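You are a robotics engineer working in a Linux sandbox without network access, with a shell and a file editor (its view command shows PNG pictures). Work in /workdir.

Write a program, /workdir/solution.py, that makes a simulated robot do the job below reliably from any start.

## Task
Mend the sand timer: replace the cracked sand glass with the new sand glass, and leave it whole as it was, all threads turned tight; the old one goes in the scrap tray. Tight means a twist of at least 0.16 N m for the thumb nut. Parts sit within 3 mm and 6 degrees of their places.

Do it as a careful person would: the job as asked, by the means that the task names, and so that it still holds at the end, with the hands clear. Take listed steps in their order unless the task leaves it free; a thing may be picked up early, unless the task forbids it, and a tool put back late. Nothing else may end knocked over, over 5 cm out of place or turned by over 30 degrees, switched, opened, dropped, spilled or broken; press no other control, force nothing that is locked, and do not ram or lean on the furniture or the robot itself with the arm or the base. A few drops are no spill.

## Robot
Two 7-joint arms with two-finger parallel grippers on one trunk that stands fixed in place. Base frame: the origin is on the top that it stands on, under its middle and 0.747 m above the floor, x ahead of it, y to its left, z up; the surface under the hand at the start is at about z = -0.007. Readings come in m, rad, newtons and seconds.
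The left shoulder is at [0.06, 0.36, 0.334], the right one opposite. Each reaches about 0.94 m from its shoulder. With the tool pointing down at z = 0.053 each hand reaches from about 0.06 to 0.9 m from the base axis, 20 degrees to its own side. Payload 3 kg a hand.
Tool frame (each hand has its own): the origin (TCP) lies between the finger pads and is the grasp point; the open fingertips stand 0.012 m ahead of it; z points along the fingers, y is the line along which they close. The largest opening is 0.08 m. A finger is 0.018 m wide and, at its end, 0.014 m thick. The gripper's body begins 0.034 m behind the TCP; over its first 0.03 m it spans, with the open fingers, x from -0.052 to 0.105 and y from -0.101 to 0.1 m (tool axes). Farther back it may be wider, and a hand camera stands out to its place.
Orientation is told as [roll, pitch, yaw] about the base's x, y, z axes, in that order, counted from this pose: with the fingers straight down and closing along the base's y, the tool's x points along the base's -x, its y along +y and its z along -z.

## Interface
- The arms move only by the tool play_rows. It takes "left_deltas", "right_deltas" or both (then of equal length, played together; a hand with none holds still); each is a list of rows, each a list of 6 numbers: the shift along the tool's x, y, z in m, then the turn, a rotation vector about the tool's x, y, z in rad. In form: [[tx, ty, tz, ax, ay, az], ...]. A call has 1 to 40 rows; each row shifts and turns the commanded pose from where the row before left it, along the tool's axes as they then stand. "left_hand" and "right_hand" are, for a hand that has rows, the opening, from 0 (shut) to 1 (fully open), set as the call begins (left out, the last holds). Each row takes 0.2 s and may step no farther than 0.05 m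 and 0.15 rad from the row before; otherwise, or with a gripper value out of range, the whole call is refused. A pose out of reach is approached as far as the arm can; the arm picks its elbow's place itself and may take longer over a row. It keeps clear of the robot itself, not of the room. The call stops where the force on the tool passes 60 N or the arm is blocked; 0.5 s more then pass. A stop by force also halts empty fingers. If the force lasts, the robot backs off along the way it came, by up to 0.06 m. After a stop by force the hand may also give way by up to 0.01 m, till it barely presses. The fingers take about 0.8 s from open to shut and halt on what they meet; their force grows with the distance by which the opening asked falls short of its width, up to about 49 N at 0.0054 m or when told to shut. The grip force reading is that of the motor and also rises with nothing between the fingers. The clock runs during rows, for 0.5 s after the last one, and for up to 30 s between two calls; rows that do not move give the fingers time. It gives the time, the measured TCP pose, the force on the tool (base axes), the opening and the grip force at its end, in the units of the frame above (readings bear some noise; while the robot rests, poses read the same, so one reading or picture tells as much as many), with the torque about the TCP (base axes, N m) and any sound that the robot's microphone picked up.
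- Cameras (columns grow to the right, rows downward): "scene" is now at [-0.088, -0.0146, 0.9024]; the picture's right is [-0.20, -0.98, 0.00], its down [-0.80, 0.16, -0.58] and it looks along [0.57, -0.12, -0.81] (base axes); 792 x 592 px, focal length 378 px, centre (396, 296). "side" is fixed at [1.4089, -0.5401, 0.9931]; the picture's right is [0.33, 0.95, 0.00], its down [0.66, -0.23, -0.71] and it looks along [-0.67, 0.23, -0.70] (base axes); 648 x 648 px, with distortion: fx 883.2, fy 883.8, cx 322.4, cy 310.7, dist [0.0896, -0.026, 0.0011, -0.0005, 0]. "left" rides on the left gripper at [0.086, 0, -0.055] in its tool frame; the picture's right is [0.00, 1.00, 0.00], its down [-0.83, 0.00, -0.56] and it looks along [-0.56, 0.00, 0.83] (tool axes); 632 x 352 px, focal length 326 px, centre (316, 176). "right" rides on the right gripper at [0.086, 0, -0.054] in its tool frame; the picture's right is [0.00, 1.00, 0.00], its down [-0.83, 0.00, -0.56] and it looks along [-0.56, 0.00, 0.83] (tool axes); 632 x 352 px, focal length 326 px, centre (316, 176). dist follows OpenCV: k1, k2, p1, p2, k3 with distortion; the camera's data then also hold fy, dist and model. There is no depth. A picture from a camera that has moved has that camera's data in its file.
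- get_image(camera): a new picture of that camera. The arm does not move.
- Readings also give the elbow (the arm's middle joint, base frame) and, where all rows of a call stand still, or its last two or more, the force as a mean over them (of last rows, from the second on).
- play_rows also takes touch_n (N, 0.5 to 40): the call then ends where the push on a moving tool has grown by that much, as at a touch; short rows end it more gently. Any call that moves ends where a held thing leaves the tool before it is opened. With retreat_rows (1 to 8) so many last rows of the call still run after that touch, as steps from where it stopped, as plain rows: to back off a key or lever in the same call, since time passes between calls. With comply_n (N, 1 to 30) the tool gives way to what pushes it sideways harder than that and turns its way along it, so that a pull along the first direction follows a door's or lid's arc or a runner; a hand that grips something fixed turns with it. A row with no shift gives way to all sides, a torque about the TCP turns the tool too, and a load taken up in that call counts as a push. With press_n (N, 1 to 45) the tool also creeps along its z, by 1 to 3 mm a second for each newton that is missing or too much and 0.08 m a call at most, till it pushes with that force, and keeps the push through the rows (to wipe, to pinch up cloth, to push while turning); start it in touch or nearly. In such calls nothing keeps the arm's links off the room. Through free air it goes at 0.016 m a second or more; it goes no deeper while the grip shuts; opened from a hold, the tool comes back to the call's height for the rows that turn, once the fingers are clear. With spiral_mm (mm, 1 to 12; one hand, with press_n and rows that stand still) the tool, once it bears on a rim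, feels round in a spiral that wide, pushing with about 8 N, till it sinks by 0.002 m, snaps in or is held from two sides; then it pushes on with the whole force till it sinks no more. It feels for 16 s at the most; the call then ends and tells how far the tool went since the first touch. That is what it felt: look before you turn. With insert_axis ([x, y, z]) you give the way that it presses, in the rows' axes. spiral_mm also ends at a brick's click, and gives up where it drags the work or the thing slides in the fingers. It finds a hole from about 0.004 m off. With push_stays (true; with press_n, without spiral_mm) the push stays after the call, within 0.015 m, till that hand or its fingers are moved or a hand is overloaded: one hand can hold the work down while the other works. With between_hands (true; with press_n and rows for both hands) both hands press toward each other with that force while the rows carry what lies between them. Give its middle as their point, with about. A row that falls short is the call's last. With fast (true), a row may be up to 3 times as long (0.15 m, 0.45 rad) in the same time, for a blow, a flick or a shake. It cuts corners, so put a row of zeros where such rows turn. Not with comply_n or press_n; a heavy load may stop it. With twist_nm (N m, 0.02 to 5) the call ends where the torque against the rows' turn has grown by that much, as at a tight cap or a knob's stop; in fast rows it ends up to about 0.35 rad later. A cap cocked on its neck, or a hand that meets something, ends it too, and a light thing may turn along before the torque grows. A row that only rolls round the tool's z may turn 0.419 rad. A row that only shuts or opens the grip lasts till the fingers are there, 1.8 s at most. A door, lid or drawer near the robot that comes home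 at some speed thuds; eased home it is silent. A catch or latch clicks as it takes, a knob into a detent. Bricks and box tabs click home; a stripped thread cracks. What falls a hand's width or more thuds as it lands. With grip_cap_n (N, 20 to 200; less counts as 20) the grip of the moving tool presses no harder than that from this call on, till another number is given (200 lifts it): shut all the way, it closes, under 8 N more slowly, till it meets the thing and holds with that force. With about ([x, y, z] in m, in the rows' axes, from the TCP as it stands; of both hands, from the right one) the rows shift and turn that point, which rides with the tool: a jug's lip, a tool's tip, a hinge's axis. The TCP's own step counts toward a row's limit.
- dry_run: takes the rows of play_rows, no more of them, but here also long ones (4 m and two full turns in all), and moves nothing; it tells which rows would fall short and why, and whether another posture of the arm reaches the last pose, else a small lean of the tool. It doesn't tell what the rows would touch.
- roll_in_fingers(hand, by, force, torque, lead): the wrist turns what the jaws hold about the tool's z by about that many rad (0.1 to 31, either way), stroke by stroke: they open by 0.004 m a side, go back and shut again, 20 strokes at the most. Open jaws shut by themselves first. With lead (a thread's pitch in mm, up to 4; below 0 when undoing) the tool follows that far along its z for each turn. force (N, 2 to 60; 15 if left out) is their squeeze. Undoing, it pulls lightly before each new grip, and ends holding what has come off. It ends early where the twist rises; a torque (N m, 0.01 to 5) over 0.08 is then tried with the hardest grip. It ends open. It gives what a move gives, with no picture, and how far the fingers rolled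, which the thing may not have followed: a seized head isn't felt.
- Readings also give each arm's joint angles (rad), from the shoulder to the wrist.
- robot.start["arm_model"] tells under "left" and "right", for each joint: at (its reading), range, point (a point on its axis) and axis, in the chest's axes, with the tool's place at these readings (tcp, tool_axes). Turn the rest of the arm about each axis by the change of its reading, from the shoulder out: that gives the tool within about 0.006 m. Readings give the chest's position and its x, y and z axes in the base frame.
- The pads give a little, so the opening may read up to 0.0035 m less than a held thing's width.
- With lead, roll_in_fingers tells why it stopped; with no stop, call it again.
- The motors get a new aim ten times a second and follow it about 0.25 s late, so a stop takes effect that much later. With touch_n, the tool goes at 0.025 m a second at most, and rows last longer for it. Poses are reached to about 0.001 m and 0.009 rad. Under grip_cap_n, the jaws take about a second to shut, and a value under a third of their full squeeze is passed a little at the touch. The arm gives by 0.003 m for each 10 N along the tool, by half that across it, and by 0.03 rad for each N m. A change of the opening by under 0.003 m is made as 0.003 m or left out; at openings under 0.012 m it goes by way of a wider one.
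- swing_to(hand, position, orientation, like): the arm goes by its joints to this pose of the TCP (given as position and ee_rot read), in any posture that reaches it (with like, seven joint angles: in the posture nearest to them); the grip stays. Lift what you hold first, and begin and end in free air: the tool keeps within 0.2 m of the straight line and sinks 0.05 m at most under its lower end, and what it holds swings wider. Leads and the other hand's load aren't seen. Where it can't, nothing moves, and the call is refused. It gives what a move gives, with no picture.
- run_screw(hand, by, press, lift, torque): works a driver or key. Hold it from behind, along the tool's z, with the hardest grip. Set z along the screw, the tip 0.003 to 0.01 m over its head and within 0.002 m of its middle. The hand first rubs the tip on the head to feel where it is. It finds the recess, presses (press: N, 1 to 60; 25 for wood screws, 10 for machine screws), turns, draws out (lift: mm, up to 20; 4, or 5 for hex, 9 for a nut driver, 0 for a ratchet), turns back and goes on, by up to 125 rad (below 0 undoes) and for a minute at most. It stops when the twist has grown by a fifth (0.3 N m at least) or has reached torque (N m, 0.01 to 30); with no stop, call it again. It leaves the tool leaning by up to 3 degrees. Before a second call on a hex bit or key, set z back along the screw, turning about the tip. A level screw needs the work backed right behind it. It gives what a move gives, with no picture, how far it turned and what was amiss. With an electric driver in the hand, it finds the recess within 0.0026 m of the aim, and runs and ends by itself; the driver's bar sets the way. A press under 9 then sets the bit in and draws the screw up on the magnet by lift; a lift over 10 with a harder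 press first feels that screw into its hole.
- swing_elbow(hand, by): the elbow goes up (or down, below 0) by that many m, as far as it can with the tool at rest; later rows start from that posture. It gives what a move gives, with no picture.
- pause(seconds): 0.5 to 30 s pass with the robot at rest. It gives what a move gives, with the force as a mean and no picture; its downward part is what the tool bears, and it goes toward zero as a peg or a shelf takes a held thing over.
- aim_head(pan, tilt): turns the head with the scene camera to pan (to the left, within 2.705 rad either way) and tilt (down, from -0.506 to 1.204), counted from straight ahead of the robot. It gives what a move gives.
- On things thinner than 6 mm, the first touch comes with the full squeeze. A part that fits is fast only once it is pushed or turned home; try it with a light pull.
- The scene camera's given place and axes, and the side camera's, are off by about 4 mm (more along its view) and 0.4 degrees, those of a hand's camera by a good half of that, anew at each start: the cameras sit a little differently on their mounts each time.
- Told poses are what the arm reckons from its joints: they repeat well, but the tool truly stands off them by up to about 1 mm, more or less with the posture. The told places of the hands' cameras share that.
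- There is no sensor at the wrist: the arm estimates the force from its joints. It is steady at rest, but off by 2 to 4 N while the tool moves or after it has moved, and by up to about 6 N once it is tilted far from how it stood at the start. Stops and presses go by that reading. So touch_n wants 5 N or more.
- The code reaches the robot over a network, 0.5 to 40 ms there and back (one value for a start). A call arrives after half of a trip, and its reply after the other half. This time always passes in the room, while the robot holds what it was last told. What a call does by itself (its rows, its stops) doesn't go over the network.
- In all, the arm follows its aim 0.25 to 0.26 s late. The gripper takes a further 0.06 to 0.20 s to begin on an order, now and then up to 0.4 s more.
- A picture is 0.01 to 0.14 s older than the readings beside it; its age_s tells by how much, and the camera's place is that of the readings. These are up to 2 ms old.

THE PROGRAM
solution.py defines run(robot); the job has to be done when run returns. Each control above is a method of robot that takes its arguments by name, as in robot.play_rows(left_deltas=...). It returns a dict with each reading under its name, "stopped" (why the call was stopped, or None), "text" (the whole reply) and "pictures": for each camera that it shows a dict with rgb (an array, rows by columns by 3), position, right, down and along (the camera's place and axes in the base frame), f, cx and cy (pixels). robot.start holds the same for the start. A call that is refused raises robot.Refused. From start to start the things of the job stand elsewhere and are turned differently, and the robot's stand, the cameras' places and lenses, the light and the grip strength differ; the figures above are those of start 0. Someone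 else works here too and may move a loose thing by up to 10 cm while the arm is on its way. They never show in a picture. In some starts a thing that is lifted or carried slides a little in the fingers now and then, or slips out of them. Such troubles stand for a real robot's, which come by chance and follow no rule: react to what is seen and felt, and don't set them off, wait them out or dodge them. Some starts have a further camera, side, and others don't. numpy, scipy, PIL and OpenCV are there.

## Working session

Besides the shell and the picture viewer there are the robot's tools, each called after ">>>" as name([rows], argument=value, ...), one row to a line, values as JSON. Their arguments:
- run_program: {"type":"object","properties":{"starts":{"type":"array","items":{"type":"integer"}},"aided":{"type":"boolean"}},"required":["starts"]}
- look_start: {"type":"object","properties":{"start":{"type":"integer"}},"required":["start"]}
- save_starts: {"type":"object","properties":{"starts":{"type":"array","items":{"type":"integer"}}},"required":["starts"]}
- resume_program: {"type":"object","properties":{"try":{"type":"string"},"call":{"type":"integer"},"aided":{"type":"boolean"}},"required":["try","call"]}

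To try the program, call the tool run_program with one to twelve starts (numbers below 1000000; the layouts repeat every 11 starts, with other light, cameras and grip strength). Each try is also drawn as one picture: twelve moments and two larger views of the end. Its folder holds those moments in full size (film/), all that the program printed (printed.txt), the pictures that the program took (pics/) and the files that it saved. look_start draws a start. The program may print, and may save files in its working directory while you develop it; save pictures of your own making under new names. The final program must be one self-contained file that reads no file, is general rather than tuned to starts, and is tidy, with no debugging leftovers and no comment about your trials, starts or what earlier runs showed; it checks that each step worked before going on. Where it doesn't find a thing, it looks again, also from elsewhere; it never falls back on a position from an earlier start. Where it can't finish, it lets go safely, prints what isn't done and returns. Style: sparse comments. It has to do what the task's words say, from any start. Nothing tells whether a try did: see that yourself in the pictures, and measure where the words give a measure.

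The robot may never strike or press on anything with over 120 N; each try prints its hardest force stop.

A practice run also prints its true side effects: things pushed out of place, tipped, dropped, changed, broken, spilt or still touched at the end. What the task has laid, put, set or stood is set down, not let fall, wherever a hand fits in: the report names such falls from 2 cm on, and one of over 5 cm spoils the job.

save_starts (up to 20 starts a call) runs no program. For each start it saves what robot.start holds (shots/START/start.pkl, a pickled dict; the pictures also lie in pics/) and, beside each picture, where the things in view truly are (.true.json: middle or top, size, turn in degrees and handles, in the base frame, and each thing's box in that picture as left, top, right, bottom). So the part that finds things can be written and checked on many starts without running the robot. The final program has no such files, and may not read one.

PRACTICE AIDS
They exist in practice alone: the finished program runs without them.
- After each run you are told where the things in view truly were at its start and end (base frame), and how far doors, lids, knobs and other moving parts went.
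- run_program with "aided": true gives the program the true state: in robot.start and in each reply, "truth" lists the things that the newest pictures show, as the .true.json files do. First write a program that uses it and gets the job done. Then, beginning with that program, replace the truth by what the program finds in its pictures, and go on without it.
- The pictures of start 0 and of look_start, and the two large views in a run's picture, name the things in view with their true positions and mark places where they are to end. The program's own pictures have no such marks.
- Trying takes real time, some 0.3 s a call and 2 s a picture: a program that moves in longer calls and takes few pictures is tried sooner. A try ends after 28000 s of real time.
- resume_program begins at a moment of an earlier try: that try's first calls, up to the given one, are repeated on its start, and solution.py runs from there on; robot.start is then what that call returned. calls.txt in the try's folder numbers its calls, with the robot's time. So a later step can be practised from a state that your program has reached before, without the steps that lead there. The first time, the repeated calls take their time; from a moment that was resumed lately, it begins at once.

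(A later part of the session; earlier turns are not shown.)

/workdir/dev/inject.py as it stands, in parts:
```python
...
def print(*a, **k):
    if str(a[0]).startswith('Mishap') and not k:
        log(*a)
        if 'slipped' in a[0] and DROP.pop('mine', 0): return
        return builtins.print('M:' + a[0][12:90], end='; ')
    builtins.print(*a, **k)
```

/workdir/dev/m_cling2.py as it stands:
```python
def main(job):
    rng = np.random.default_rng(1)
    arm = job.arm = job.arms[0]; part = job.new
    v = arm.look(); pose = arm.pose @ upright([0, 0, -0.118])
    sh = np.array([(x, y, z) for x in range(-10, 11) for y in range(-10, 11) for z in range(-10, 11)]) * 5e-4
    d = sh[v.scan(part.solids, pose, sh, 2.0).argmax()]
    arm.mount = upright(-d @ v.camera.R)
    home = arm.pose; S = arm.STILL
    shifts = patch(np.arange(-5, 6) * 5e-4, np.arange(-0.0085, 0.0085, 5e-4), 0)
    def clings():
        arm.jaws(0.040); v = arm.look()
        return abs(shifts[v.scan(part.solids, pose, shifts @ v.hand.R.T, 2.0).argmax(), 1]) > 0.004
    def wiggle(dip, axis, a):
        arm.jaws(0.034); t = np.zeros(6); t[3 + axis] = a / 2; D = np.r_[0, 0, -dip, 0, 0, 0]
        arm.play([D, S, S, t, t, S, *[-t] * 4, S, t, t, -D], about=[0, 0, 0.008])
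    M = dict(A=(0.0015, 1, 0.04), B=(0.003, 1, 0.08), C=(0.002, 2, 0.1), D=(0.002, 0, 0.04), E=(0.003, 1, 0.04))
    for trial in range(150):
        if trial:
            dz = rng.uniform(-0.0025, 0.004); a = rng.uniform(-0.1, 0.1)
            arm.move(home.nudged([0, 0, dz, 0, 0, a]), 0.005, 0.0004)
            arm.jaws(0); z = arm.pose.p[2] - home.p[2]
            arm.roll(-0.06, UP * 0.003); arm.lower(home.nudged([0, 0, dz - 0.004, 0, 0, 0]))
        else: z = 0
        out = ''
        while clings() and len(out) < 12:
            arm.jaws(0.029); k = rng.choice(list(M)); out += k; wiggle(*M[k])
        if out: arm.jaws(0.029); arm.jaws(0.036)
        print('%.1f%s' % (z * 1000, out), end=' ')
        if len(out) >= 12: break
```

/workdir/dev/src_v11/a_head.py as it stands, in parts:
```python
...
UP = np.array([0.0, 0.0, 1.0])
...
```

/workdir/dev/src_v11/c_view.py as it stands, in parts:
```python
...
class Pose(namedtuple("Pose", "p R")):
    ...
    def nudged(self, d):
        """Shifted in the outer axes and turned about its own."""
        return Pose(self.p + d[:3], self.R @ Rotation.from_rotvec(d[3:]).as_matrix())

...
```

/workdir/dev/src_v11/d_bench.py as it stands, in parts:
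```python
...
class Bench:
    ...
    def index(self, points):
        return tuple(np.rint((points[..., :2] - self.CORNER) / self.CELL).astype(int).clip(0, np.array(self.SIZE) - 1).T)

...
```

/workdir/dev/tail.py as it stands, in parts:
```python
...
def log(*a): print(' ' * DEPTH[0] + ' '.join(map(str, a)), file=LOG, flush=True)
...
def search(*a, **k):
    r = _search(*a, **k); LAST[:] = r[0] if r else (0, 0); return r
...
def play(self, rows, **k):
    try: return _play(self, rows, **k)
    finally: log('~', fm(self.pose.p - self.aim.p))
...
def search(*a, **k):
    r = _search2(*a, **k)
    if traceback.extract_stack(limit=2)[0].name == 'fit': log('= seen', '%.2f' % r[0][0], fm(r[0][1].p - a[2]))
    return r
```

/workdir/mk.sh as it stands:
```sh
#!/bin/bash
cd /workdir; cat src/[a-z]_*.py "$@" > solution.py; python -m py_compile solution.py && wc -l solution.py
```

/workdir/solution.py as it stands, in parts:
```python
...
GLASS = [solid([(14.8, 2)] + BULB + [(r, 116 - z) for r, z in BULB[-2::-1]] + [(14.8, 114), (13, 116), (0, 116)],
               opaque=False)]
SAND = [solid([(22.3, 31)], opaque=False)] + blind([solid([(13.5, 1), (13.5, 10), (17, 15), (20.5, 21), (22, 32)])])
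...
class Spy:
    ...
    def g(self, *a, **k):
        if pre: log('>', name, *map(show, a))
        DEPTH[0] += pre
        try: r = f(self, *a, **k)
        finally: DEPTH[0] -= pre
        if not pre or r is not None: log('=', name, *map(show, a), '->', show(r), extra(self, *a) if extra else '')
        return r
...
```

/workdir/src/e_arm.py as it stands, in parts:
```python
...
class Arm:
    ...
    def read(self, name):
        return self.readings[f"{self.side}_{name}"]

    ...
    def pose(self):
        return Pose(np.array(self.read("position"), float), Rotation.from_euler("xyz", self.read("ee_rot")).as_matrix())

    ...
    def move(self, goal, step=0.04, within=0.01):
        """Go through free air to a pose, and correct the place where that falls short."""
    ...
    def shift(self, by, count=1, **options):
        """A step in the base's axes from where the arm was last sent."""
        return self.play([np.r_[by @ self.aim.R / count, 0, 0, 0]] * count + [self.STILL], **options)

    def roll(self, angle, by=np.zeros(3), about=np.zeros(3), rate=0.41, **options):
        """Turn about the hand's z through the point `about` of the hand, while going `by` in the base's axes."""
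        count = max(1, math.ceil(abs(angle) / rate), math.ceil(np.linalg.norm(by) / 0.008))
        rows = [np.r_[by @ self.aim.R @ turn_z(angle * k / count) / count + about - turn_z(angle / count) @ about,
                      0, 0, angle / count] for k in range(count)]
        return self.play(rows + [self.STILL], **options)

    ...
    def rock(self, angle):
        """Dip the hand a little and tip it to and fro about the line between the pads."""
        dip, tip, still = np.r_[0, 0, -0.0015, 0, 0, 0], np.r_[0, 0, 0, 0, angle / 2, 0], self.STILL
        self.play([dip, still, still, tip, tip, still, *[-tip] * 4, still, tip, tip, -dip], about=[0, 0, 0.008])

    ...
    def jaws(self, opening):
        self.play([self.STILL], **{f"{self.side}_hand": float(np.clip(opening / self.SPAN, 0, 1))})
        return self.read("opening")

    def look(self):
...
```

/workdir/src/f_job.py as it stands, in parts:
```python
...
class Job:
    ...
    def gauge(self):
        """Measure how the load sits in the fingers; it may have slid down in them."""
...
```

```bash
cd /workdir && grep -v "^ *~" runs/063_start97/log.txt | sed 's/H \[[^]]*\] q \[[^]]*\]//; s/cork.*//' | cut -c1-150 | sed -n '1,75p'
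```

```text
. 1 get_image left timer[442,-67,76]y26 new s[442,-68,79]y-2t1 
. 2 t980 l 1 [0.0,0.0,0.0] 0.00 _hand=0.5 > p [441.4,-68.1,139.2] [0.0,-0.7,-123.6] F [0.3,0.1,-1.0] Tz-0.13  o40.3 g0
. 3 get_image left timer[438,-66,76]y25 new s[437,-65,79]y-2 
. 4 t982 l 1 [0.0,0.0,0.0] 0.00 _hand=0.3625 > p [441.7,-68.5,139.8] [-0.1,-0.8,-123.6] F [-0.5,0.4,0.8] Tz-0.15  o29.6 g17
. 5 t983 l 1 [0.0,0.0,0.0] 0.00 _hand=0.425 > p [441.7,-68.5,139.4] [-0.1,-0.8,-123.6] F [-0.2,0.2,-0.2] Tz-0.14  o33.6 g0
. 6 t986 l 14 [0.0,0.0,0.0] 0.00 about=(0 0 0.008) > p [441.2,-67.7,139.4] [-0.3,-0.7,-123.9] F [1.3,-0.1,0.2] Tz0.00  o33.6 g0
. 7 t987 l 1 [0.0,0.0,0.0] 0.00 _hand=0.5 > p [441.3,-68.3,139.2] [-0.3,-0.7,-123.9] F [1.3,0.7,-0.2] Tz-0.06  o39.7 g0
. 8 get_image left timer[438,-66,76]y25 new s[437,-65,79]y-3 
. 9 t988 l 1 [0.0,0.0,0.0] 0.00 _hand=0.3625 > p [441.4,-67.8,139.4] [-0.1,-0.7,-123.5] F [0.7,0.5,-1.0] Tz-0.10  o29.8 g17
. 10 t989 l 1 [0.0,0.0,0.0] 0.00 _hand=0.425 > p [441.4,-68.0,139.3] [-0.1,-0.7,-123.6] F [0.9,0.9,-1.2] Tz-0.09  o33.8 g0
. 11 t992 l 14 [0.0,0.0,0.0] 0.00 about=(0 0 0.008) > p [441.1,-67.6,139.1] [-0.2,-0.6,-123.9] F [-0.1,0.1,0.5] Tz0.13  o33.8 g0
. 12 t993 l 1 [0.0,0.0,0.0] 0.00 _hand=0.5 > p [441.4,-67.9,139.2] [-0.2,-0.6,-123.9] F [0.0,0.1,-0.4] Tz0.04  o39.9 g0
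. 13 get_image left timer[438,-66,76]y25 new s[438,-66,79]y-2 
. 14 t994 l 1 [0.0,0.0,0.0] 0.00 _hand=0.3625 > p [441.4,-68.2,139.7] [-0.2,-0.6,-123.9] F [-0.3,0.1,2.1] Tz0.08  o29.6 g21
. 15 t995 l 1 [0.0,0.0,0.0] 0.00 _hand=0.45 > p [441.3,-68.1,139.2] [-0.2,-0.6,-123.9] F [-0.2,-0.1,1.4] Tz0.09  o35.5 g0
. 16 t996 l 2 [-0.0,-0.0,-3.7] 0.07 > p [440.9,-67.9,142.3] [-0.3,-0.6,-127.7] F [1.0,-0.5,-0.4] Tz-0.10  o35.5 g0
. 17 t997 l 2 [0.1,0.2,-0.3] 0.00 > p [440.9,-68.0,142.4] [-0.3,-0.6,-127.7] F [1.1,-0.5,-0.4] Tz-0.09  o35.5 g0
. 18 t998 l 2 [0.1,0.2,-0.2] 0.00 > p [442.3,-67.9,143.2] [-0.3,-0.6,-127.7] F [0.8,0.0,-0.5] Tz-0.12  o35.5 g0
. 19 t999 l 1 [0.0,0.0,0.0] 0.00 _hand=0 > p [442.3,-67.9,143.2] [-0.3,-0.6,-127.7] F [1.1,-0.2,-0.6] Tz-0.13  o28.9 g43
. 20 t1000 l 2 [-0.0,-0.0,-3.0] 0.06 > p [441.7,-67.7,145.5] [-0.3,-0.6,-131.4] F [0.7,0.3,-1.2] Tz-0.02  o28.9 g43
. 21 t1002 l 5 [0.1,0.0,6.8] 0.00 uch_n=5 > p [442.1,-68.2,143.4] [-0.3,-0.6,-131.4] F [0.0,0.2,1.0] Tz-0.01  o28.9 g43 stopped in row 4 (left hand): 
. 22 t1003 l 4 [0.1,0.0,4.7] 0.00 uch_n=5 > p [442.1,-68.3,143.4] [-0.3,-0.6,-131.4] F [-0.2,0.8,0.9] Tz-0.07  o28.9 g43 stopped in row 3 (left hand):
= lower [441.2,-68.0,138.7]y-123.6t0.7 -> 0.004722 
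. 23 t1004 l 1 [0.0,0.0,0.0] 0.00 _hand=0.5 > p [442.1,-68.3,143.3] [-0.4,-0.6,-131.4] F [0.2,0.5,0.5] Tz-0.07  o39.9 g0
. 24 get_image left timer[437,-66,76]y25 new s[438,-65,79]y-7 
. 25 t1005 l 2 [-0.4,-0.9,0.7] -0.10 > p [441.0,-68.1,142.4] [0.1,-1.0,-125.6] F [-0.1,0.8,-0.1] Tz-0.06  o39.9 g0
. 26 t1006 l 1 [0.0,0.0,0.0] 0.00 _hand=0 > p [440.9,-68.1,142.4] [0.1,-1.0,-125.6] F [0.0,0.7,0.0] Tz-0.05  o28.9 g43
. 27 t1007 l 2 [-0.0,-0.0,-3.0] 0.06 > p [440.9,-68.0,145.1] [0.1,-1.0,-129.1] F [1.3,0.0,-1.7] Tz-0.08  o28.9 g43
. 28 t1008 l 5 [0.1,0.0,6.4] 0.00 uch_n=5 > p [440.8,-68.1,142.5] [0.0,-1.0,-129.1] F [1.5,0.4,0.1] Tz-0.06  o28.9 g43 stopped in row 5 (left hand): t
. 29 t1010 l 3 [0.1,0.0,3.8] 0.00 uch_n=5 > p [440.8,-68.1,142.5] [0.0,-1.0,-129.0] F [1.1,0.4,-0.2] Tz-0.08  o28.9 g43 stopped in row 3 (left hand): 
= lower [441.2,-68.0,138.7]y-123.6t0.7 -> 0.003834 
. 30 t1010 l 1 [0.0,0.0,0.0] 0.00 _hand=0.5 > p [440.8,-68.1,142.4] [0.0,-1.0,-129.0] F [1.7,0.1,-0.5] Tz-0.07  o39.9 g0
. 31 get_image left timer[437,-66,76]y25 new s[438,-65,79]y-11 
. 32 t1012 l 3 [0.4,0.3,3.2] -0.16 > p [440.8,-68.6,139.3] [-0.4,-0.6,-119.9] F [0.7,1.1,0.0] Tz-0.11  o39.9 g0
. 33 t1013 l 2 [0.5,0.0,0.0] 0.00 > p [441.9,-68.5,139.3] [-0.4,-0.6,-119.9] F [0.0,0.3,-0.3] Tz-0.15  o39.9 g0
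. 34 t1014 l 2 [0.1,-0.6,0.0] 0.00 > p [440.7,-67.6,139.2] [-0.4,-0.6,-119.9] F [0.2,0.0,-0.6] Tz-0.09  o39.9 g0
. 35 t1015 l 1 [0.0,0.0,0.0] 0.00 _hand=0 > p [440.7,-67.7,139.7] [-0.3,-0.6,-120.0] F [0.6,0.4,0.6] Tz-0.10  o29.3 g43
. 36 t1016 l 2 [-0.0,-0.0,-3.0] 0.06 > p [440.9,-67.5,141.0] [-0.3,-0.6,-123.3] F [0.3,1.6,-2.8] Tz-0.07  o29.3 g43
. 37 t1017 l 4 [0.1,0.0,5.7] 0.00 uch_n=5 > p [440.8,-67.7,139.9] [-0.4,-0.6,-123.3] F [0.0,1.8,-1.2] Tz-0.10  o29.3 g43 stopped in row 4 (left hand):
. 38 t1018 l 4 [0.1,0.0,4.6] 0.00 uch_n=5 > p [440.8,-67.7,139.9] [-0.3,-0.6,-123.3] F [0.3,1.2,-0.9] Tz-0.07  o29.3 g43 stopped in row 3 (left hand):
= lower [441.2,-68.0,135.3]y-123.6t0.7 -> 0.004648 
. 39 t1019 l 1 [0.0,0.0,0.0] 0.00 _hand=0.5 > p [440.8,-67.7,139.8] [-0.3,-0.6,-123.3] F [0.8,1.0,-1.4] Tz-0.07  o40.3 g0
. 40 get_image left timer[435,-64,76]y26 new s[436,-64,79]y-13t1 
. 41 t1020 l 1 [0.0,0.0,0.0] 0.00 _hand=0.3625 > p [441.0,-67.9,140.5] [-0.2,-0.6,-123.3] F [0.3,1.4,0.7] Tz0.00  o29.8 g16
. 42 t1022 l 1 [0.0,0.0,0.0] 0.00 _hand=0.425 > p [440.9,-67.8,140.0] [-0.3,-0.6,-123.3] F [0.2,1.3,-0.1] Tz0.03  o33.8 g0
. 43 t1025 l 14 [0.0,0.0,0.0] 0.00 about=(0 0 0.008) > p [440.9,-67.3,139.7] [-0.4,-0.6,-123.1] F [-0.3,0.3,0.3] Tz-0.07  o33.8 g0
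. 44 t1026 l 1 [0.0,0.0,0.0] 0.00 _hand=0.5 > p [440.9,-67.2,139.7] [-0.4,-0.6,-123.1] F [-0.1,0.5,-0.2] Tz-0.05  o39.7 g0
. 45 get_image left timer[436,-64,76]y26 new s[437,-65,79]y-13 
. 46 t1027 l 1 [0.0,0.0,0.0] 0.00 _hand=0.3625 > p [441.4,-67.8,140.6] [-0.3,-0.7,-123.1] F [-0.4,0.5,3.5] Tz-0.04  o29.6 g21
. 47 t1028 l 1 [0.0,0.0,0.0] 0.00 _hand=0.425 > p [441.3,-67.7,140.1] [-0.3,-0.7,-123.1] F [0.0,0.5,2.0] Tz-0.03  o33.6 g0
. 48 t1032 l 14 [0.0,0.0,0.0] 0.00 about=(0 0 0.008) > p [440.7,-67.9,139.4] [-0.7,-0.5,-123.2] F [1.4,0.7,1.1] Tz-0.08  o33.6 g0
. 49 t1032 l 1 [0.0,0.0,0.0] 0.00 _hand=0.5 > p [440.8,-68.0,139.6] [-0.2,-0.6,-123.3] F [1.3,0.0,-0.2] Tz0.05  o39.5 g0
. 50 get_image left timer[436,-64,76]y26 new s[437,-65,79]y-8 
. 51 t1034 l 1 [0.0,0.0,0.0] 0.00 _hand=0.3625 > p [441.1,-67.6,140.6] [-0.3,-0.4,-123.2] F [0.7,-0.3,2.9] Tz-0.01  o29.5 g21
. 52 t1035 l 1 [0.0,0.0,0.0] 0.00 _hand=0.425 > p [440.8,-67.8,139.3] [-0.3,-0.4,-123.2] F [1.2,0.7,0.6] Tz0.06  o33.4 g0
. 53 t1039 l 14 [0.0,0.0,0.0] 0.00 about=(0 0 0.008) > p [440.6,-67.7,140.0] [-0.6,-0.6,-123.1] F [0.0,0.3,-1.2] Tz-0.11  o33.4 g0
. 54 t1040 l 1 [0.0,0.0,0.0] 0.00 _hand=0.5 > p [440.5,-67.8,140.0] [-0.6,-0.6,-123.1] F [-0.1,0.2,-1.3] Tz-0.11  o39.5 g0
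. 55 get_image left timer[436,-64,76]y26 new s[437,-65,79]y-6 
. 56 t1040 l 1 [0.0,0.0,0.0] 0.00 _hand=0.3625 > p [440.6,-67.9,140.4] [-0.5,-0.6,-123.1] F [-0.4,0.7,1.0] Tz-0.06  o29.6 g17
. 57 t1042 l 1 [0.0,0.0,0.0] 0.00 _hand=0.425 > p [440.5,-67.9,139.9] [-0.6,-0.6,-123.1] F [0.0,1.2,0.7] Tz-0.12  o33.6 g0
. 58 t1045 l 14 [0.0,0.0,0.0] 0.00 about=(0 0 0.008) > p [441.3,-67.8,139.6] [-0.4,-0.4,-123.4] F [0.0,0.8,1.0] Tz-0.05  o33.6 g0
. 59 t1046 l 1 [0.0,0.0,0.0] 0.00 _hand=0.5 > p [441.3,-67.8,139.6] [-0.4,-0.4,-123.4] F [0.2,0.7,0.2] Tz-0.06  o39.7 g0
. 60 get_image left timer[436,-64,76]y26 new s[437,-65,79]y-2 
. 61 t1047 l 1 [0.0,0.0,0.0] 0.00 _hand=0.3625 > p [441.5,-68.1,140.5] [-0.4,-0.4,-123.4] F [-0.1,0.6,3.5] Tz-0.08  o29.8 g16
. 62 t1048 l 1 [0.0,0.0,0.0] 0.00 _hand=0.425 > p [441.2,-67.9,140.0] [-0.5,-0.4,-123.4] F [0.7,0.5,0.9] Tz-0.05  o33.8 g0
. 63 t1051 l 14 [0.0,0.0,0.0] 0.00 about=(0 0 0.008) > p [440.7,-67.5,139.8] [-0.5,-0.5,-123.3] F [0.1,0.4,-0.3] Tz-0.15  o33.8 g0
. 64 t1052 l 1 [0.0,0.0,0.0] 0.00 _hand=0.5 > p [440.7,-67.5,139.6] [-0.5,-0.5,-123.3] F [0.3,0.4,-1.3] Tz-0.14  o39.7 g0
. 65 get_image left timer[436,-64,76]y26 new s[436,-64,79]y-2t1 
. 66 t1053 l 1 [0.0,0.0,0.0] 0.00 _hand=0.3625 > p [440.9,-67.8,140.5] [-0.5,-0.5,-123.4] F [-0.5,1.1,1.9] Tz-0.15  o29.6 g16
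. 67 t1054 l 1 [0.0,0.0,0.0] 0.00 _hand=0.425 > p [440.8,-67.7,140.0] [-0.5,-0.5,-123.4] F [-0.2,1.0,0.0] Tz-0.11  o33.6 g0
. 68 t1058 l 14 [0.0,0.0,0.0] 0.00 about=(0 0 0.008) > p [441.1,-67.4,140.1] [-0.2,-0.7,-123.5] F [0.4,1.1,0.2] Tz-0.06  o33.6 g0
. 69 t1058 l 1 [0.0,0.0,0.0] 0.00 _hand=0.5 > p [441.1,-67.4,140.0] [-0.2,-0.7,-123.5] F [0.4,0.8,-0.6] Tz-0.07  o39.5 g0
. 70 get_image left timer[436,-64,76]y26 new s[437,-65,79]y-2 
. 71 t1059 l 1 [0.0,0.0,0.0] 0.00 _hand=0.3625 > p [441.1,-67.6,140.6] [-0.2,-0.7,-123.5] F [0.4,0.9,1.5] Tz-0.09  o29.8 g20
. 72 t1061 l 1 [0.0,0.0,0.0] 0.00 _hand=0.425 > p [441.1,-67.5,140.1] [-0.3,-0.7,-123.5] F [0.1,0.8,0.4] Tz-0.20  o33.6 g0
```

```bash
cd /workdir && python - <<'EOF'
s=open('dev/m_cling2.py').read()
i=s.index('    for trial in range(150)')
s=s[:i]+'''    arm.jaws(0.033); arm.rock(0.04); print('first', clings())
    for trial in range(110):
        dz = 0.004 - trial * 0.00004; a = rng.uniform(-0.1, 0.1)
        arm.move(home.nudged([rng.uniform(-1, 1) * 1e-3, rng.uniform(-1, 1) * 1e-3, dz, 0, 0, a]), 0.005, 0.002)
        o = arm.jaws(0); z = arm.pose.p[2] - home.p[2]
        arm.roll(-0.08, UP * 0.003); arm.shift(-UP * 0.005, 3)
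        out = ''
        while clings() and len(out) < 6:
            arm.jaws(0.029); k = rng.choice(list(M)); out += k; wiggle(*M[k])
        if out: arm.jaws(0.029); arm.jaws(0.036)
        print('%.1f/%.1f%s' % (z * 1000, o * 1000 - 28, out), end=' ')
        if len(out) >= 6: break
'''
open('dev/m_cling2.py','w').write(s)
EOF
./mk.sh dev/tail.py dev/m_cling2.py
```

```text
2092 solution.py
```

>>> resume_program(try="056_start97", call=652)

```text
start 97: the program ran to its end; ended at 1697 s after 696 calls; force stops 0; side effects: timer glass is still touched; picture: runs/064_start97/film.png
truly, at the start (base frame, m): timer frame middle [0.448, -0.053, 0.076], turned 48.0 degrees; new sand glass middle [0.372, 0.283, 0.057], turned 82.0 degrees; top plate middle [0.448, -0.053, 0.154], turned 48.0 degrees; thumb nut middle [0.415, -0.023, 0.161], turned 48.0 degrees; thumb nut middle [0.439, -0.097, 0.161], turned 48.0 degrees; thumb nut middle [0.491, -0.039, 0.161], turned 48.0 degrees; cracked sand glass middle [0.448, -0.053, 0.079], turned 48.0 degrees; scrap tray top [0.517, -0.245, -0.005], turned 63.0 degrees; scrap tray middle [0.517, -0.245, 0.006], turned 63.0 degrees
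truly, at the end (base frame, m): timer frame middle [0.436, -0.065, 0.076], turned 24.0 degrees; new sand glass middle [0.437, -0.066, 0.079], turned -29.0 degrees; cork cup middle [0.5, 0.181, -0.004], turned 17.0 degrees; top plate middle [0.42, -0.359, 0.004], turned -68.0 degrees; thumb nut middle [0.561, 0.122, 0.001], turned -153.0 degrees; thumb nut middle [0.54, -0.36, 0.001], turned -150.0 degrees; thumb nut middle [0.44, 0.202, 0.001], turned -133.0 degrees; cracked sand glass middle [0.517, -0.245, 0.053], turned -60.0 degrees; scrap tray top [0.517, -0.245, -0.005], turned 63.0 degrees; timer leaflet middle [0.211, -0.028, 0.123], turned 93.0 degrees; scrap tray middle [0.517, -0.245, 0.006], turned 63.0 degrees; spares board middle [0.387, 0.347, -0.002], turned 84.0 degrees
first False
4.0/0.9 4.0/0.9 2.4/1.1 2.5/0.9 2.5/1.1 2.6/1.1 3.2/0.9 3.4/0.9 2.9/0.9 2.7/0.9 3.6/0.9 3.4/0.9 1.6/1.3 3.0/0.9 2.8/0.9 3.7/0.7 2.3/1.1 3.2/0.9 2.5/1.1 1.3/1.3 3.0/0.9 2.0/1.3 2.2/1.1 2.4/1.1 2.8/0.9 2.4/1.1 2.9/0.9 2.7/1.1 1.3/1.3 2.2/1.3 2.2/1.1 2.2/1.1 2.1/1.1 2.3/1.1 1.9/1.1 1.6/1.3 0.7/1.3 1.7/1.3 1.8/1.3 1.8/1.1 2.5/1.1 2.0/1.3 1.5/1.3 2.1/1.1 2.2/1.1 1.9/1.1 2.0/1.1 1.7/1.3 2.4/1.3 1.3/1.3 0.8/1.3 0.7/1.3 0.0/1.3A 1.3/1.3E 1.8/1.1 1.1/1.3 1.1/1.3 1.4/1.3 1.0/1.3C 0.8/1.3EDB 1.5/1.3C 0.9/1.3E 1.2/1.3E 1.1/1.3DE 1.1/1.3 0.5/1.5C 0.1/2.0 0.3/1.3CAEE 1.1/1.3 0.4/1.8B 0.1/2.0 0.3/1.3DD 1.0/1.3 -0.1/1.8D 0.2/1.5B 0.4/1.3D 0.6/1.3A 0.7/1.3 0.0/1.8 0.4/1.3 0.1/1.5AB 0.9/1.3BBCACE done 696 calls 1696.9 s
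```

```bash
cd /workdir && cat v/slips.py; python - <<'EOF'
import glob,re,collections,numpy as np
D=collections.defaultdict(list)
for f in sorted(glob.glob('runs/0[345]*/log.txt')):
    part=None
    for l in open(f,errors='ignore'):
        m=re.search(r'> (park|scrap|fit|start_nut) (.*)',l)
        if m: part=m.group(2).split()[-1]
        m=re.search(r'= gauge.*held \[([^\]]*)\]',l)
        if m and part: D[part].append(float(m.group(1).split(',')[2]))
for k,v in D.items():
    v=np.array(v); med=np.median(v); print(k,len(v),med,np.percentile(v,[5,25,75,95]).round(1),sorted((med-v[v<med-1.8]).round(1).tolist()))
EOF
grep -a -h "slipped out" runs/04[0-9]*/printed.txt runs/052*/printed.txt runs/056*/printed.txt | grep -a -o "[a-z]* slipped out" | sort | uniq -c
```

```text
import re,glob,sys
for f in sorted(glob.glob('/workdir/runs/*/log.txt')):
    L=[l for l in open(f) if not l.strip().startswith('~')]
    for i,l in enumerate(L):
        if 'left the tool' in l:
            g=[j for j in range(i) if '= grasp' in L[j] or '> pick_up' in L[j]]
            if not g: continue
            j=g[-1]; name=re.sub(r' ->.*| \(.*','',L[j].strip())
            ts=[(k,re.search(r' t(\d+) ',L[k])) for k in range(j,i+1)]; ts=[(k,int(m.group(1))) for k,m in ts if m]
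            P=lambda s:[float(x) for x in re.search(r'> p \[([^]]*)\]',s).group(1).split(',')]
            try: p0,p1=P(L[ts[0][0]]),P(l)
            except Exception: continue
            h=[x.strip() for x in L[i:i+140] if 'HUNT 1' in x or '= locate' in x][:1]
            print(f.split('/')[-2],name[2:28],'dt',ts[-1][1]-ts[0][1],'dxy %d z %d'%(((p0[0]-p1[0])**2+(p0[1]-p1[1])**2)**.5,p1[2]),'z0 %d'%p0[2],re.sub(r'.*-> ','',h[0])[:60] if h else '')
1 4 -16.35 [-16.7 -16.6 -16.  -15.7] []
2 3 -16.5 [-17.  -16.8 -16.4 -16.2] []
3 2 -16.85 [-17.2 -17.  -16.7 -16.5] []
glass 110 -116.5 [-120.1 -117.  -116.  -115.4] [1.9, 2.4, 2.6, 2.7, 2.9, 4.2, 4.3, 5.0, 5.2, 6.0, 6.9]
nut 329 -16.2 [-17.4 -16.6 -15.8 -15.1] [2.0, 2.0, 2.3, 2.7, 2.8, 3.3, 3.4, 3.4, 3.6, 9.2]
plate 99 -23.4 [-27.7 -23.8 -22.9 -22.2] [1.9, 2.6, 2.8, 3.1, 3.2, 3.9, 4.2, 4.3, 4.4, 5.5, 7.0, 7.2, 7.5]
cup 105 -13.7 [-14.4 -14.1 -13.3 -12.8] []
      3 glass slipped out
     18 nut slipped out
      8 plate slipped out
```

```bash
cd /workdir && python v/slips.py | grep -i "glass\|plate\|cup" | cut -c1-100; python - <<'EOF'
import glob,re,collections,numpy as np
for f in sorted(glob.glob('runs/0[345]*/log.txt')):
    part=None
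    src=open(f.replace('log.txt','solution.py')).read(); g=re.search(r'"new glass", GLASS \+ SAND.*',src)
    out=[]
    for l in open(f,errors='ignore'):
        m=re.search(r'> (park|scrap|fit|start_nut) (.*)',l)
        if m: part=m.group(2).strip()
        m=re.search(r'= gauge.*held \[([^\]]*)\]',l)
        if m and part and 'glass' in part: out.append(part[0]+m.group(1).split(',')[2][2:])
    if any(float(o[1:])>18.6 for o in out): print(f.split('/')[1],g.group(0)[-22:] if g else '',*out)
EOF
```

```text
024_start21 grasp new glass dt 1 dxy 0 z 145 z0 143 
024_start3 grasp cracked glass dt 2 dxy 0 z 307 z0 168 
024_start5 grasp top plate dt 2 dxy 121 z 211 z0 194 
025_start12 grasp new glass dt 2 dxy 0 z 226 z0 147 
042_start7 pick_up new glass dt 19 dxy 110 z 72 z0 153 
044_start29 grasp cracked glass dt 24 dxy 348 z 117 z0 167 
046_start44 grasp top plate dt 0 dxy 0 z 40 z0 40 HUNT 1 top p s0.81 e0.9 t0/0 r238 z13 8s
046_start44 grasp top plate dt 2 dxy 0 z 146 z0 40 HUNT 1 top p s0.82 e0.8 t0/0 r241 z13 3s
046_start51 grasp top plate dt 0 dxy 0 z 193 z0 193 HUNT 1 top p s0.71 e1.0 t0/0 r0 z164 15s
048_start33 grasp top plate dt 1 dxy 0 z 61 z0 41 HUNT 1 top p s0.79 e2.0 t0/0 r237 z12 3s
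048_start41 grasp cracked glass dt 0 dxy 0 z 162 z0 162 HUNT 1 crack s0.48 e0.6 t89/90 r198 z23 6s
052_start57 grasp top plate dt 0 dxy 0 z 194 z0 194 HUNT 1 top p s0.74 e1.7 t0/0 r1 z163 4s
052_start59 grasp new glass dt 3 dxy 0 z 285 z0 148 HUNT 1 new g s0.61 e1.8 t0/0 r179 z65 6s
052_start65 grasp top plate dt 2 dxy 0 z 130 z0 41 HUNT 1 top p s0.80 e0.7 t0/0 r361 z13 4s
052_start65 grasp top plate dt 0 dxy 0 z 41 z0 41 HUNT 1 top p s0.80 e0.7 t0/0 r360 z13 6s
055_start79 grasp top plate dt 1 dxy 0 z 214 z0 194 HUNT 1 top p s0.74 e1.5 t0/0 r0 z163 14s
055_start79 grasp top plate dt 0 dxy 0 z 194 z0 194 HUNT 1 top p s0.75 e1.4 t0/0 r0 z163 12s
044_start25 0, 0.118, 0.03, 0.007) c17.4 n19.4
044_start31 0, 0.118, 0.03, 0.007) c16.9 n21.5
046_start44 0, 0.118, 0.03, 0.007) c16.5 n22.5
046_start48 0, 0.118, 0.03, 0.007) c19.1 n23.4
047_start33 0, 0.118, 0.03, 0.007) c20.7 n16.1
052_start55 0, 0.118, 0.03, 0.007) c16.5 n16.9 n21.7
052_start60 0, 0.118, 0.03, 0.007) c19.2 n16.8
052_start64 0, 0.118, 0.03, 0.007) c16.4 n18.9
052_start66 0, 0.118, 0.03, 0.007) c16.3 n20.8
```

```bash
cd /workdir && python - <<'EOF'
import glob,re,collections,numpy as np
for f in sorted(glob.glob('runs/0[45]*/log.txt')):
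    L=[l for l in open(f,errors='ignore') if not l.strip().startswith('~')]
    out=[]
    for i,l in enumerate(L):
        if re.search(r'= grasp \w+ glass -> True',l):
            o=re.search(r' o([\d.]+) g(\d+)',L[i-1]); P=lambda s:float(re.search(r'> p \[([^]]*)\]',s).group(1).split(',')[2])
            prev=[x for x in L[i-4:i-1] if '> p [' in x][-1]
            s='%s%s/%s%+.1f'%(l.split()[2][0],o.group(1),o.group(2),P(L[i-1])-P(prev))
            for j in range(i,min(i+120,len(L))):
                if 'INJECTED' in L[j] or 'left the tool' in L[j]: s+='X'; break
                if '= offset' in L[j]:
                    a=float(L[j].split('[')[-1].split(',')[1]); s+='*CLING' if abs(a)>3 else ''; break
            out.append(s)
    if out: print(f.split('/')[1].replace('_start','s'),*out,end=' | ')
EOF
```

```text
041s0 n28.7/49+0.0 | 041s2 n30.0/49-0.3 | 041s5 n29.5/39+0.4 | 041s6 n28.8/58+0.4 | 041s7 n29.7/64-0.2 | 041s9 n29.9/52-0.2 | 042s0 n30.4/49+0.0 n29.9/48-0.2 n30.0/49-0.3 | 042s2 n29.4/49-0.2 | 042s5 n29.3/40+0.3 n29.2/39+1.1 | 042s7 n29.7/64-0.1 | 044s22 c29.5/48-0.2 n29.1/49+0.2 | 044s23 c28.8/53+0.1 n29.0/53+0.8 | 044s24 c30.0/41-0.1 n29.2/40+0.2 | 044s25 c29.3/62-0.2 n28.9/62+0.1 | 044s26 c30.0/39-0.1 n30.0/39-0.2 | 044s27 c28.6/64+1.0 n28.9/64+1.5 | 044s28 c28.8/38+0.4 n29.2/38+1.3 | 044s29 c29.1/34+0.8 n29.1/34+0.1 | 044s30 c29.2/52+0.0 n30.3/52-0.1 | 044s31 c28.3/53+0.6 n29.0/54+0.7 | 044s32 c28.9/42+0.2 n28.9/42+0.5 | 046s44 c29.2/31-0.1X c29.6/32+0.0 n29.2/32+0.4X n29.2/32+0.0 | 046s46 c29.3/42+0.0X c29.3/42-0.1 n29.3/42+0.2X n29.3/42+0.0 | 046s48 c29.3/42-0.1X c28.3/42+0.1 n29.1/42+0.0X n28.8/42+0.0 | 046s49 c28.8/41+0.1X c28.8/41+0.1 n29.3/41+0.1X | 046s51 c29.0/62-0.1X c29.0/61+1.2 n29.0/62+0.3X n29.0/62+0.1 | 046s52 c29.2/45+0.9X c28.7/45+0.3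 n28.9/45+0.2X n28.9/45+0.0 | 046s53 c29.5/48-0.1X | 047s33 c29.1/44+0.1 n29.7/44+0.0 | 047s35 c31.0/37-0.1 n30.7/37-0.2 | 047s38 c29.2/41+0.2 n28.8/41+0.4 | 047s40 c28.9/36+0.0 n28.6/36+0.1 | 048s33 c29.1/44+0.0 n29.7/44+0.0 | 048s34 c28.6/62+0.4 n28.6/61+0.4 | 048s36 c29.5/42+0.3 n30.1/42+0.2 | 048s37 c30.0/62-0.2 n29.2/62+0.4 | 048s39 c29.8/36-0.3 n30.4/37+0.0 | 048s41 c29.9/33-0.1X | 048s42 c28.9/65+0.1 n29.6/65-0.1 | 048s43 c29.4/46-0.1 n29.1/46+0.3 | 050s41 c29.6/33+0.1 | 051s41 c29.4/33+0.2 | 052s55 c29.2/45+0.3 n29.2/45+0.8 | 052s56 c30.1/64-0.1 n30.1/63-1.2 | 052s57 c29.3/35+0.7*CLING n29.5/35+1.5 | 052s58 c29.6/41-0.1 n29.6/41+0.1 | 052s59 c29.6/63-0.1 n28.9/63+0.2X n28.5/63+0.0 | 052s60 c29.0/61+0.2 n29.0/60+1.0 | 052s61 c29.9/37-0.2 n29.2/37+0.1 | 052s62 c29.4/39+0.0 n29.1/39+0.0 | 052s63 c29.3/45+0.4 n29.1/45+0.4 | 052s64 c29.0/59+0.3 n29.0/59+1.3 | 052s65 c29.4/62-0.3 n29.0/62+0.1 | 052s66 c29.2/44+0.8 n29.2/44+0.7 | 053s67 c29.2/49+0.0X c29.2/49+0.1 n29.8/49+0.1X n29.2/49+0.1 | 053s68 c29.0/43-0.1X c29.4/43-0.1 n28.7/43+0.1X n29.0/43+0.1 | 053s71 c30.1/67-0.2X | 053s77 c29.2/37+0.0X c29.7/37-0.1 n29.4/37+0.1X n29.2/37+0.0 | 055s79 c29.0/43+0.1X c29.3/43+0.1 n29.7/42-0.1X n29.7/43+0.0 | 055s81 c29.3/37+0.1X c29.0/37+1.1 n29.3/37+0.2X n29.1/37+0.0 | 055s82 c29.9/62-0.1X c29.4/62-0.1 n29.9/62+0.2X n29.0/62+0.0 | 055s83 c28.5/66+0.2X c28.6/66+1.0 n28.5/66+0.2X n28.5/66+0.1 | 055s84 c29.1/41+0.0X | 055s88 c29.4/68+0.0X c28.6/68+0.0*CLING n29.4/67+0.1X n28.8/68+0.0 | 
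```

```bash
cd /workdir && python - <<'EOF'
s=open('dev/m_cling2.py').read()
i=s.index('    for trial in range(110)')
s=s[:i]+'''    M = dict(A=(0.0015, 1, 0.04), B=(0.0015, 1, 0.12), C=(0.003, 2, 0.25), D=(0.0015, 0, 0.1))
    for trial in range(70):
        dz = rng.uniform(-0.0005, 0.0008); a = rng.uniform(-0.1, 0.1)
        arm.move(home.nudged([rng.uniform(-1, 1) * 1e-3, rng.uniform(-1, 1) * 1e-3, dz, 0, 0, a]), 0.005, 0.002)
        o = arm.jaws(0); z = arm.pose.p[2] - home.p[2]
        arm.roll(-0.08, UP * 0.003); arm.shift(-UP * 0.005, 3)
        out = ''
        while clings() and len(out) < 12:
            k = rng.choice(list(M)); out += k; wiggle(*M[k])
        print('%s' % (out or '.'), end=' ')
        if len(out) >= 12: break
'''
open('dev/m_cling2.py','w').write(s)
EOF
./mk.sh dev/tail.py dev/m_cling2.py
```

```text
2092 solution.py
```

>>> resume_program(try="056_start97", call=652)

```text
start 97: the program ran to its end; ended at 1076 s after 73 calls; force stops 0; side effects: timer glass is still touched; picture: runs/065_start97/film.png
truly, at the start (base frame, m): timer frame middle [0.448, -0.053, 0.076], turned 48.0 degrees; new sand glass middle [0.372, 0.283, 0.057], turned 82.0 degrees; top plate middle [0.448, -0.053, 0.154], turned 48.0 degrees; thumb nut middle [0.415, -0.023, 0.161], turned 48.0 degrees; thumb nut middle [0.439, -0.097, 0.161], turned 48.0 degrees; thumb nut middle [0.491, -0.039, 0.161], turned 48.0 degrees; cracked sand glass middle [0.448, -0.053, 0.079], turned 48.0 degrees; scrap tray top [0.517, -0.245, -0.005], turned 63.0 degrees; scrap tray middle [0.517, -0.245, 0.006], turned 63.0 degrees
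truly, at the end (base frame, m): timer frame middle [0.436, -0.065, 0.076], turned 25.0 degrees; new sand glass middle [0.437, -0.066, 0.079], turned -4.0 degrees; cork cup middle [0.5, 0.181, -0.004], turned 17.0 degrees; top plate middle [0.42, -0.359, 0.004], turned -68.0 degrees; thumb nut middle [0.561, 0.122, 0.001], turned -153.0 degrees; thumb nut middle [0.54, -0.36, 0.001], turned -150.0 degrees; thumb nut middle [0.44, 0.202, 0.001], turned -133.0 degrees; cracked sand glass middle [0.517, -0.245, 0.053], turned -60.0 degrees; scrap tray top [0.517, -0.245, -0.005], turned 63.0 degrees; timer leaflet middle [0.211, -0.028, 0.123], turned 93.0 degrees; scrap tray middle [0.517, -0.245, 0.006], turned 63.0 degrees; spares board middle [0.387, 0.347, -0.002], turned 84.0 degrees
first False
AB AADDDCDBBDAB done 73 calls 1075.7 s
```

```bash
cd /workdir && python - <<'EOF'
s=open('dev/m_cling2.py').read()
i=s.index('    M = dict(A=(0.0015, 1, 0.04), B=(0.0015')
s=s[:i]+'''    arm.play([S], grip_cap_n=20)
    for trial in range(50):
        dz = rng.uniform(-0.0005, 0.0012); a = rng.uniform(-0.1, 0.1)
        arm.move(home.nudged([rng.uniform(-1, 1) * 1e-3, rng.uniform(-1, 1) * 1e-3, dz, 0, 0, a]), 0.005, 0.002)
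        o = arm.jaws(0); z = arm.pose.p[2] - home.p[2]; g = arm.read('gripper_force')
        arm.roll(-0.08, UP * 0.003); arm.shift(-UP * 0.005, 3)
        out = ''
        while clings() and len(out) < 12:
            arm.jaws(0.029); k = rng.choice(list(M)); out += k; wiggle(*M[k])
        print('%.1f/%.1f/%d%s' % (z * 1000, o * 1000 - 28, g, out), end=' ')
        if len(out) >= 12: break
'''
open('dev/m_cling2.py','w').write(s)
EOF
./mk.sh dev/tail.py dev/m_cling2.py
```

```text
2092 solution.py
```

>>> resume_program(try="056_start97", call=652)

```text
start 97: the program ran to its end; ended at 1225 s after 224 calls; force stops 0; side effects: timer glass is still touched; picture: runs/066_start97/film.png
truly, at the start (base frame, m): timer frame middle [0.448, -0.053, 0.076], turned 48.0 degrees; new sand glass middle [0.372, 0.283, 0.057], turned 82.0 degrees; top plate middle [0.448, -0.053, 0.154], turned 48.0 degrees; thumb nut middle [0.415, -0.023, 0.161], turned 48.0 degrees; thumb nut middle [0.439, -0.097, 0.161], turned 48.0 degrees; thumb nut middle [0.491, -0.039, 0.161], turned 48.0 degrees; cracked sand glass middle [0.448, -0.053, 0.079], turned 48.0 degrees; scrap tray top [0.517, -0.245, -0.005], turned 63.0 degrees; scrap tray middle [0.517, -0.245, 0.006], turned 63.0 degrees
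truly, at the end (base frame, m): timer frame middle [0.436, -0.065, 0.076], turned 25.0 degrees; new sand glass middle [0.436, -0.066, 0.079], turned -115.0 degrees; cork cup middle [0.5, 0.181, -0.004], turned 17.0 degrees; top plate middle [0.42, -0.359, 0.004], turned -68.0 degrees; thumb nut middle [0.561, 0.122, 0.001], turned -153.0 degrees; thumb nut middle [0.54, -0.36, 0.001], turned -150.0 degrees; thumb nut middle [0.44, 0.202, 0.001], turned -133.0 degrees; cracked sand glass middle [0.517, -0.245, 0.053], turned -60.0 degrees; scrap tray top [0.517, -0.245, -0.005], turned 63.0 degrees; timer leaflet middle [0.211, -0.028, 0.123], turned 93.0 degrees; scrap tray middle [0.517, -0.245, 0.006], turned 63.0 degrees; spares board middle [0.387, 0.347, -0.002], turned 84.0 degrees
first False
0.3/1.5/16 0.4/1.5/17 0.2/1.5/16 -2.0/3.5/20 -1.2/3.0/20 0.8/1.5/17 0.4/1.6/16 -0.2/1.8/16 -0.6/2.0/17 -1.2/2.8/20 0.5/1.6/17 0.4/1.5/17 -0.3/1.8/17 -0.3/2.0/16 -0.6/2.0/17 -1.0/2.4/16 0.3/1.6/16 0.0/1.6/16 0.7/1.6/16 -0.7/2.0/21 -0.3/2.0/17 0.6/1.8/16 0.2/1.6/16 -0.2/1.8/16 -1.2/2.8/20 0.5/1.5/16AEBBECEADEAB done 224 calls 1224.9 s
```

```bash
cd /workdir && python - <<'EOF'
s=open('dev/m_cling2.py').read()
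i=s.index("    arm.jaws(0.033); arm.rock(0.04); print('first'")
open('dev/m_clh.py','w').write(s[:i])
EOF
cat dev/m_clh.py - > dev/m_cling3.py <<'EOF'
    def press(depth):
        arm.jaws(0.034); z = arm.pose.p[2]
        arm.shift(-UP * depth, 6); f = arm.read('ft_force')[2]; d = z - arm.pose.p[2]
        arm.shift(UP * depth, 3)
        return '(%dN %.1f)' % (f, d * 1000)
    for k in range(2): clings(); arm.jaws(0.029)
    for trial in range(30):
        out = ''; n = 0
        while clings() and n < 4:
            out += press((0.006, 0.009, 0.012, 0.015)[n]); n += 1
        print(out or '.', end=' ')
        if n >= 4 and clings(): break
        dz = rng.uniform(-0.0003, 0.001); a = rng.uniform(-0.1, 0.1)
        arm.move(home.nudged([rng.uniform(-1, 1) * 1e-3, rng.uniform(-1, 1) * 1e-3, dz, 0, 0, a]), 0.005, 0.002)
        arm.jaws(0); arm.roll(-0.08, UP * 0.003); arm.shift(-UP * 0.005, 3)
EOF
./mk.sh dev/tail.py dev/m_cling3.py
```

```text
2095 solution.py
```

>>> resume_program(try="056_start97", call=652)

```text
start 97: the program ran to its end; ended at 1019 s after 42 calls; force stops 0; side effects: timer glass is still touched; picture: runs/067_start97/film.png
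truly, at the start (base frame, m): timer frame middle [0.448, -0.053, 0.076], turned 48.0 degrees; new sand glass middle [0.372, 0.283, 0.057], turned 82.0 degrees; top plate middle [0.448, -0.053, 0.154], turned 48.0 degrees; thumb nut middle [0.415, -0.023, 0.161], turned 48.0 degrees; thumb nut middle [0.439, -0.097, 0.161], turned 48.0 degrees; thumb nut middle [0.491, -0.039, 0.161], turned 48.0 degrees; cracked sand glass middle [0.448, -0.053, 0.079], turned 48.0 degrees; scrap tray top [0.517, -0.245, -0.005], turned 63.0 degrees; scrap tray middle [0.517, -0.245, 0.006], turned 63.0 degrees
truly, at the end (base frame, m): timer frame middle [0.435, -0.064, 0.076], turned 25.0 degrees; new sand glass middle [0.436, -0.064, 0.079], turned -6.0 degrees; cork cup middle [0.5, 0.181, -0.004], turned 17.0 degrees; top plate middle [0.42, -0.359, 0.004], turned -68.0 degrees; thumb nut middle [0.561, 0.122, 0.001], turned -153.0 degrees; thumb nut middle [0.54, -0.36, 0.001], turned -150.0 degrees; thumb nut middle [0.44, 0.202, 0.001], turned -133.0 degrees; cracked sand glass middle [0.517, -0.245, 0.053], turned -60.0 degrees; scrap tray top [0.517, -0.245, -0.005], turned 63.0 degrees; timer leaflet middle [0.211, -0.028, 0.123], turned 93.0 degrees; scrap tray middle [0.517, -0.245, 0.006], turned 63.0 degrees; spares board middle [0.387, 0.347, -0.002], turned 84.0 degrees
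(14N 0.1) (18N -0.1)(22N 0.2)(26N 0.2)(33N -0.1) done 42 calls 1019.1 s
```

```bash
cd /workdir && cat dev/m_clh.py - > dev/m_cling3.py <<'EOF'
    def hang(h, shake):
        arm.jaws(0.044); arm.shift(UP * h, 2)
        if shake: arm.play([[0, 0.004, 0, 0, 0, 0], [0, -0.008, 0, 0, 0, 0], [0, 0.008, 0, 0, 0, 0], [0, -0.004, 0, 0, 0, 0], S])
        else: arm.play([S] * 5)
        arm.look()
        arm.shift(-UP * h, 2)
        return 'S' if shake else 'H'
    for k in range(2): clings(); arm.jaws(0.029)
    for trial in range(30):
        out = ''; n = 0
        while clings() and n < 6:
            out += hang(0.005, n > 2); n += 1
        print(out or '.', end=' ')
        if n >= 6 and clings(): break
        dz = rng.uniform(-0.0003, 0.001); a = rng.uniform(-0.1, 0.1)
        arm.move(home.nudged([rng.uniform(-1, 1) * 1e-3, rng.uniform(-1, 1) * 1e-3, dz, 0, 0, a]), 0.005, 0.002)
        arm.jaws(0); arm.roll(-0.08, UP * 0.003); arm.shift(-UP * 0.005, 3)
EOF
./mk.sh dev/tail.py dev/m_cling3.py
```

```text
2097 solution.py
```

>>> resume_program(try="056_start97", call=652)

```text
start 97: the program ran to its end; ended at 1066 s after 103 calls; force stops 0; side effects: timer glass is still touched; picture: runs/068_start97/film.png
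truly, at the start (base frame, m): timer frame middle [0.448, -0.053, 0.076], turned 48.0 degrees; new sand glass middle [0.372, 0.283, 0.057], turned 82.0 degrees; top plate middle [0.448, -0.053, 0.154], turned 48.0 degrees; thumb nut middle [0.415, -0.023, 0.161], turned 48.0 degrees; thumb nut middle [0.439, -0.097, 0.161], turned 48.0 degrees; thumb nut middle [0.491, -0.039, 0.161], turned 48.0 degrees; cracked sand glass middle [0.448, -0.053, 0.079], turned 48.0 degrees; scrap tray top [0.517, -0.245, -0.005], turned 63.0 degrees; scrap tray middle [0.517, -0.245, 0.006], turned 63.0 degrees
truly, at the end (base frame, m): timer frame middle [0.435, -0.064, 0.076], turned 25.0 degrees; new sand glass middle [0.437, -0.064, 0.079], turned -6.0 degrees; cork cup middle [0.5, 0.181, -0.004], turned 17.0 degrees; top plate middle [0.42, -0.359, 0.004], turned -68.0 degrees; thumb nut middle [0.561, 0.122, 0.001], turned -153.0 degrees; thumb nut middle [0.54, -0.36, 0.001], turned -150.0 degrees; thumb nut middle [0.44, 0.202, 0.001], turned -133.0 degrees; cracked sand glass middle [0.517, -0.245, 0.053], turned -60.0 degrees; scrap tray top [0.517, -0.245, -0.005], turned 63.0 degrees; timer leaflet middle [0.211, -0.028, 0.123], turned 93.0 degrees; scrap tray middle [0.517, -0.245, 0.006], turned 63.0 degrees; spares board middle [0.387, 0.347, -0.002], turned 84.0 degrees
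HHHSSS HHHSSS done 103 calls 1066.1 s
```

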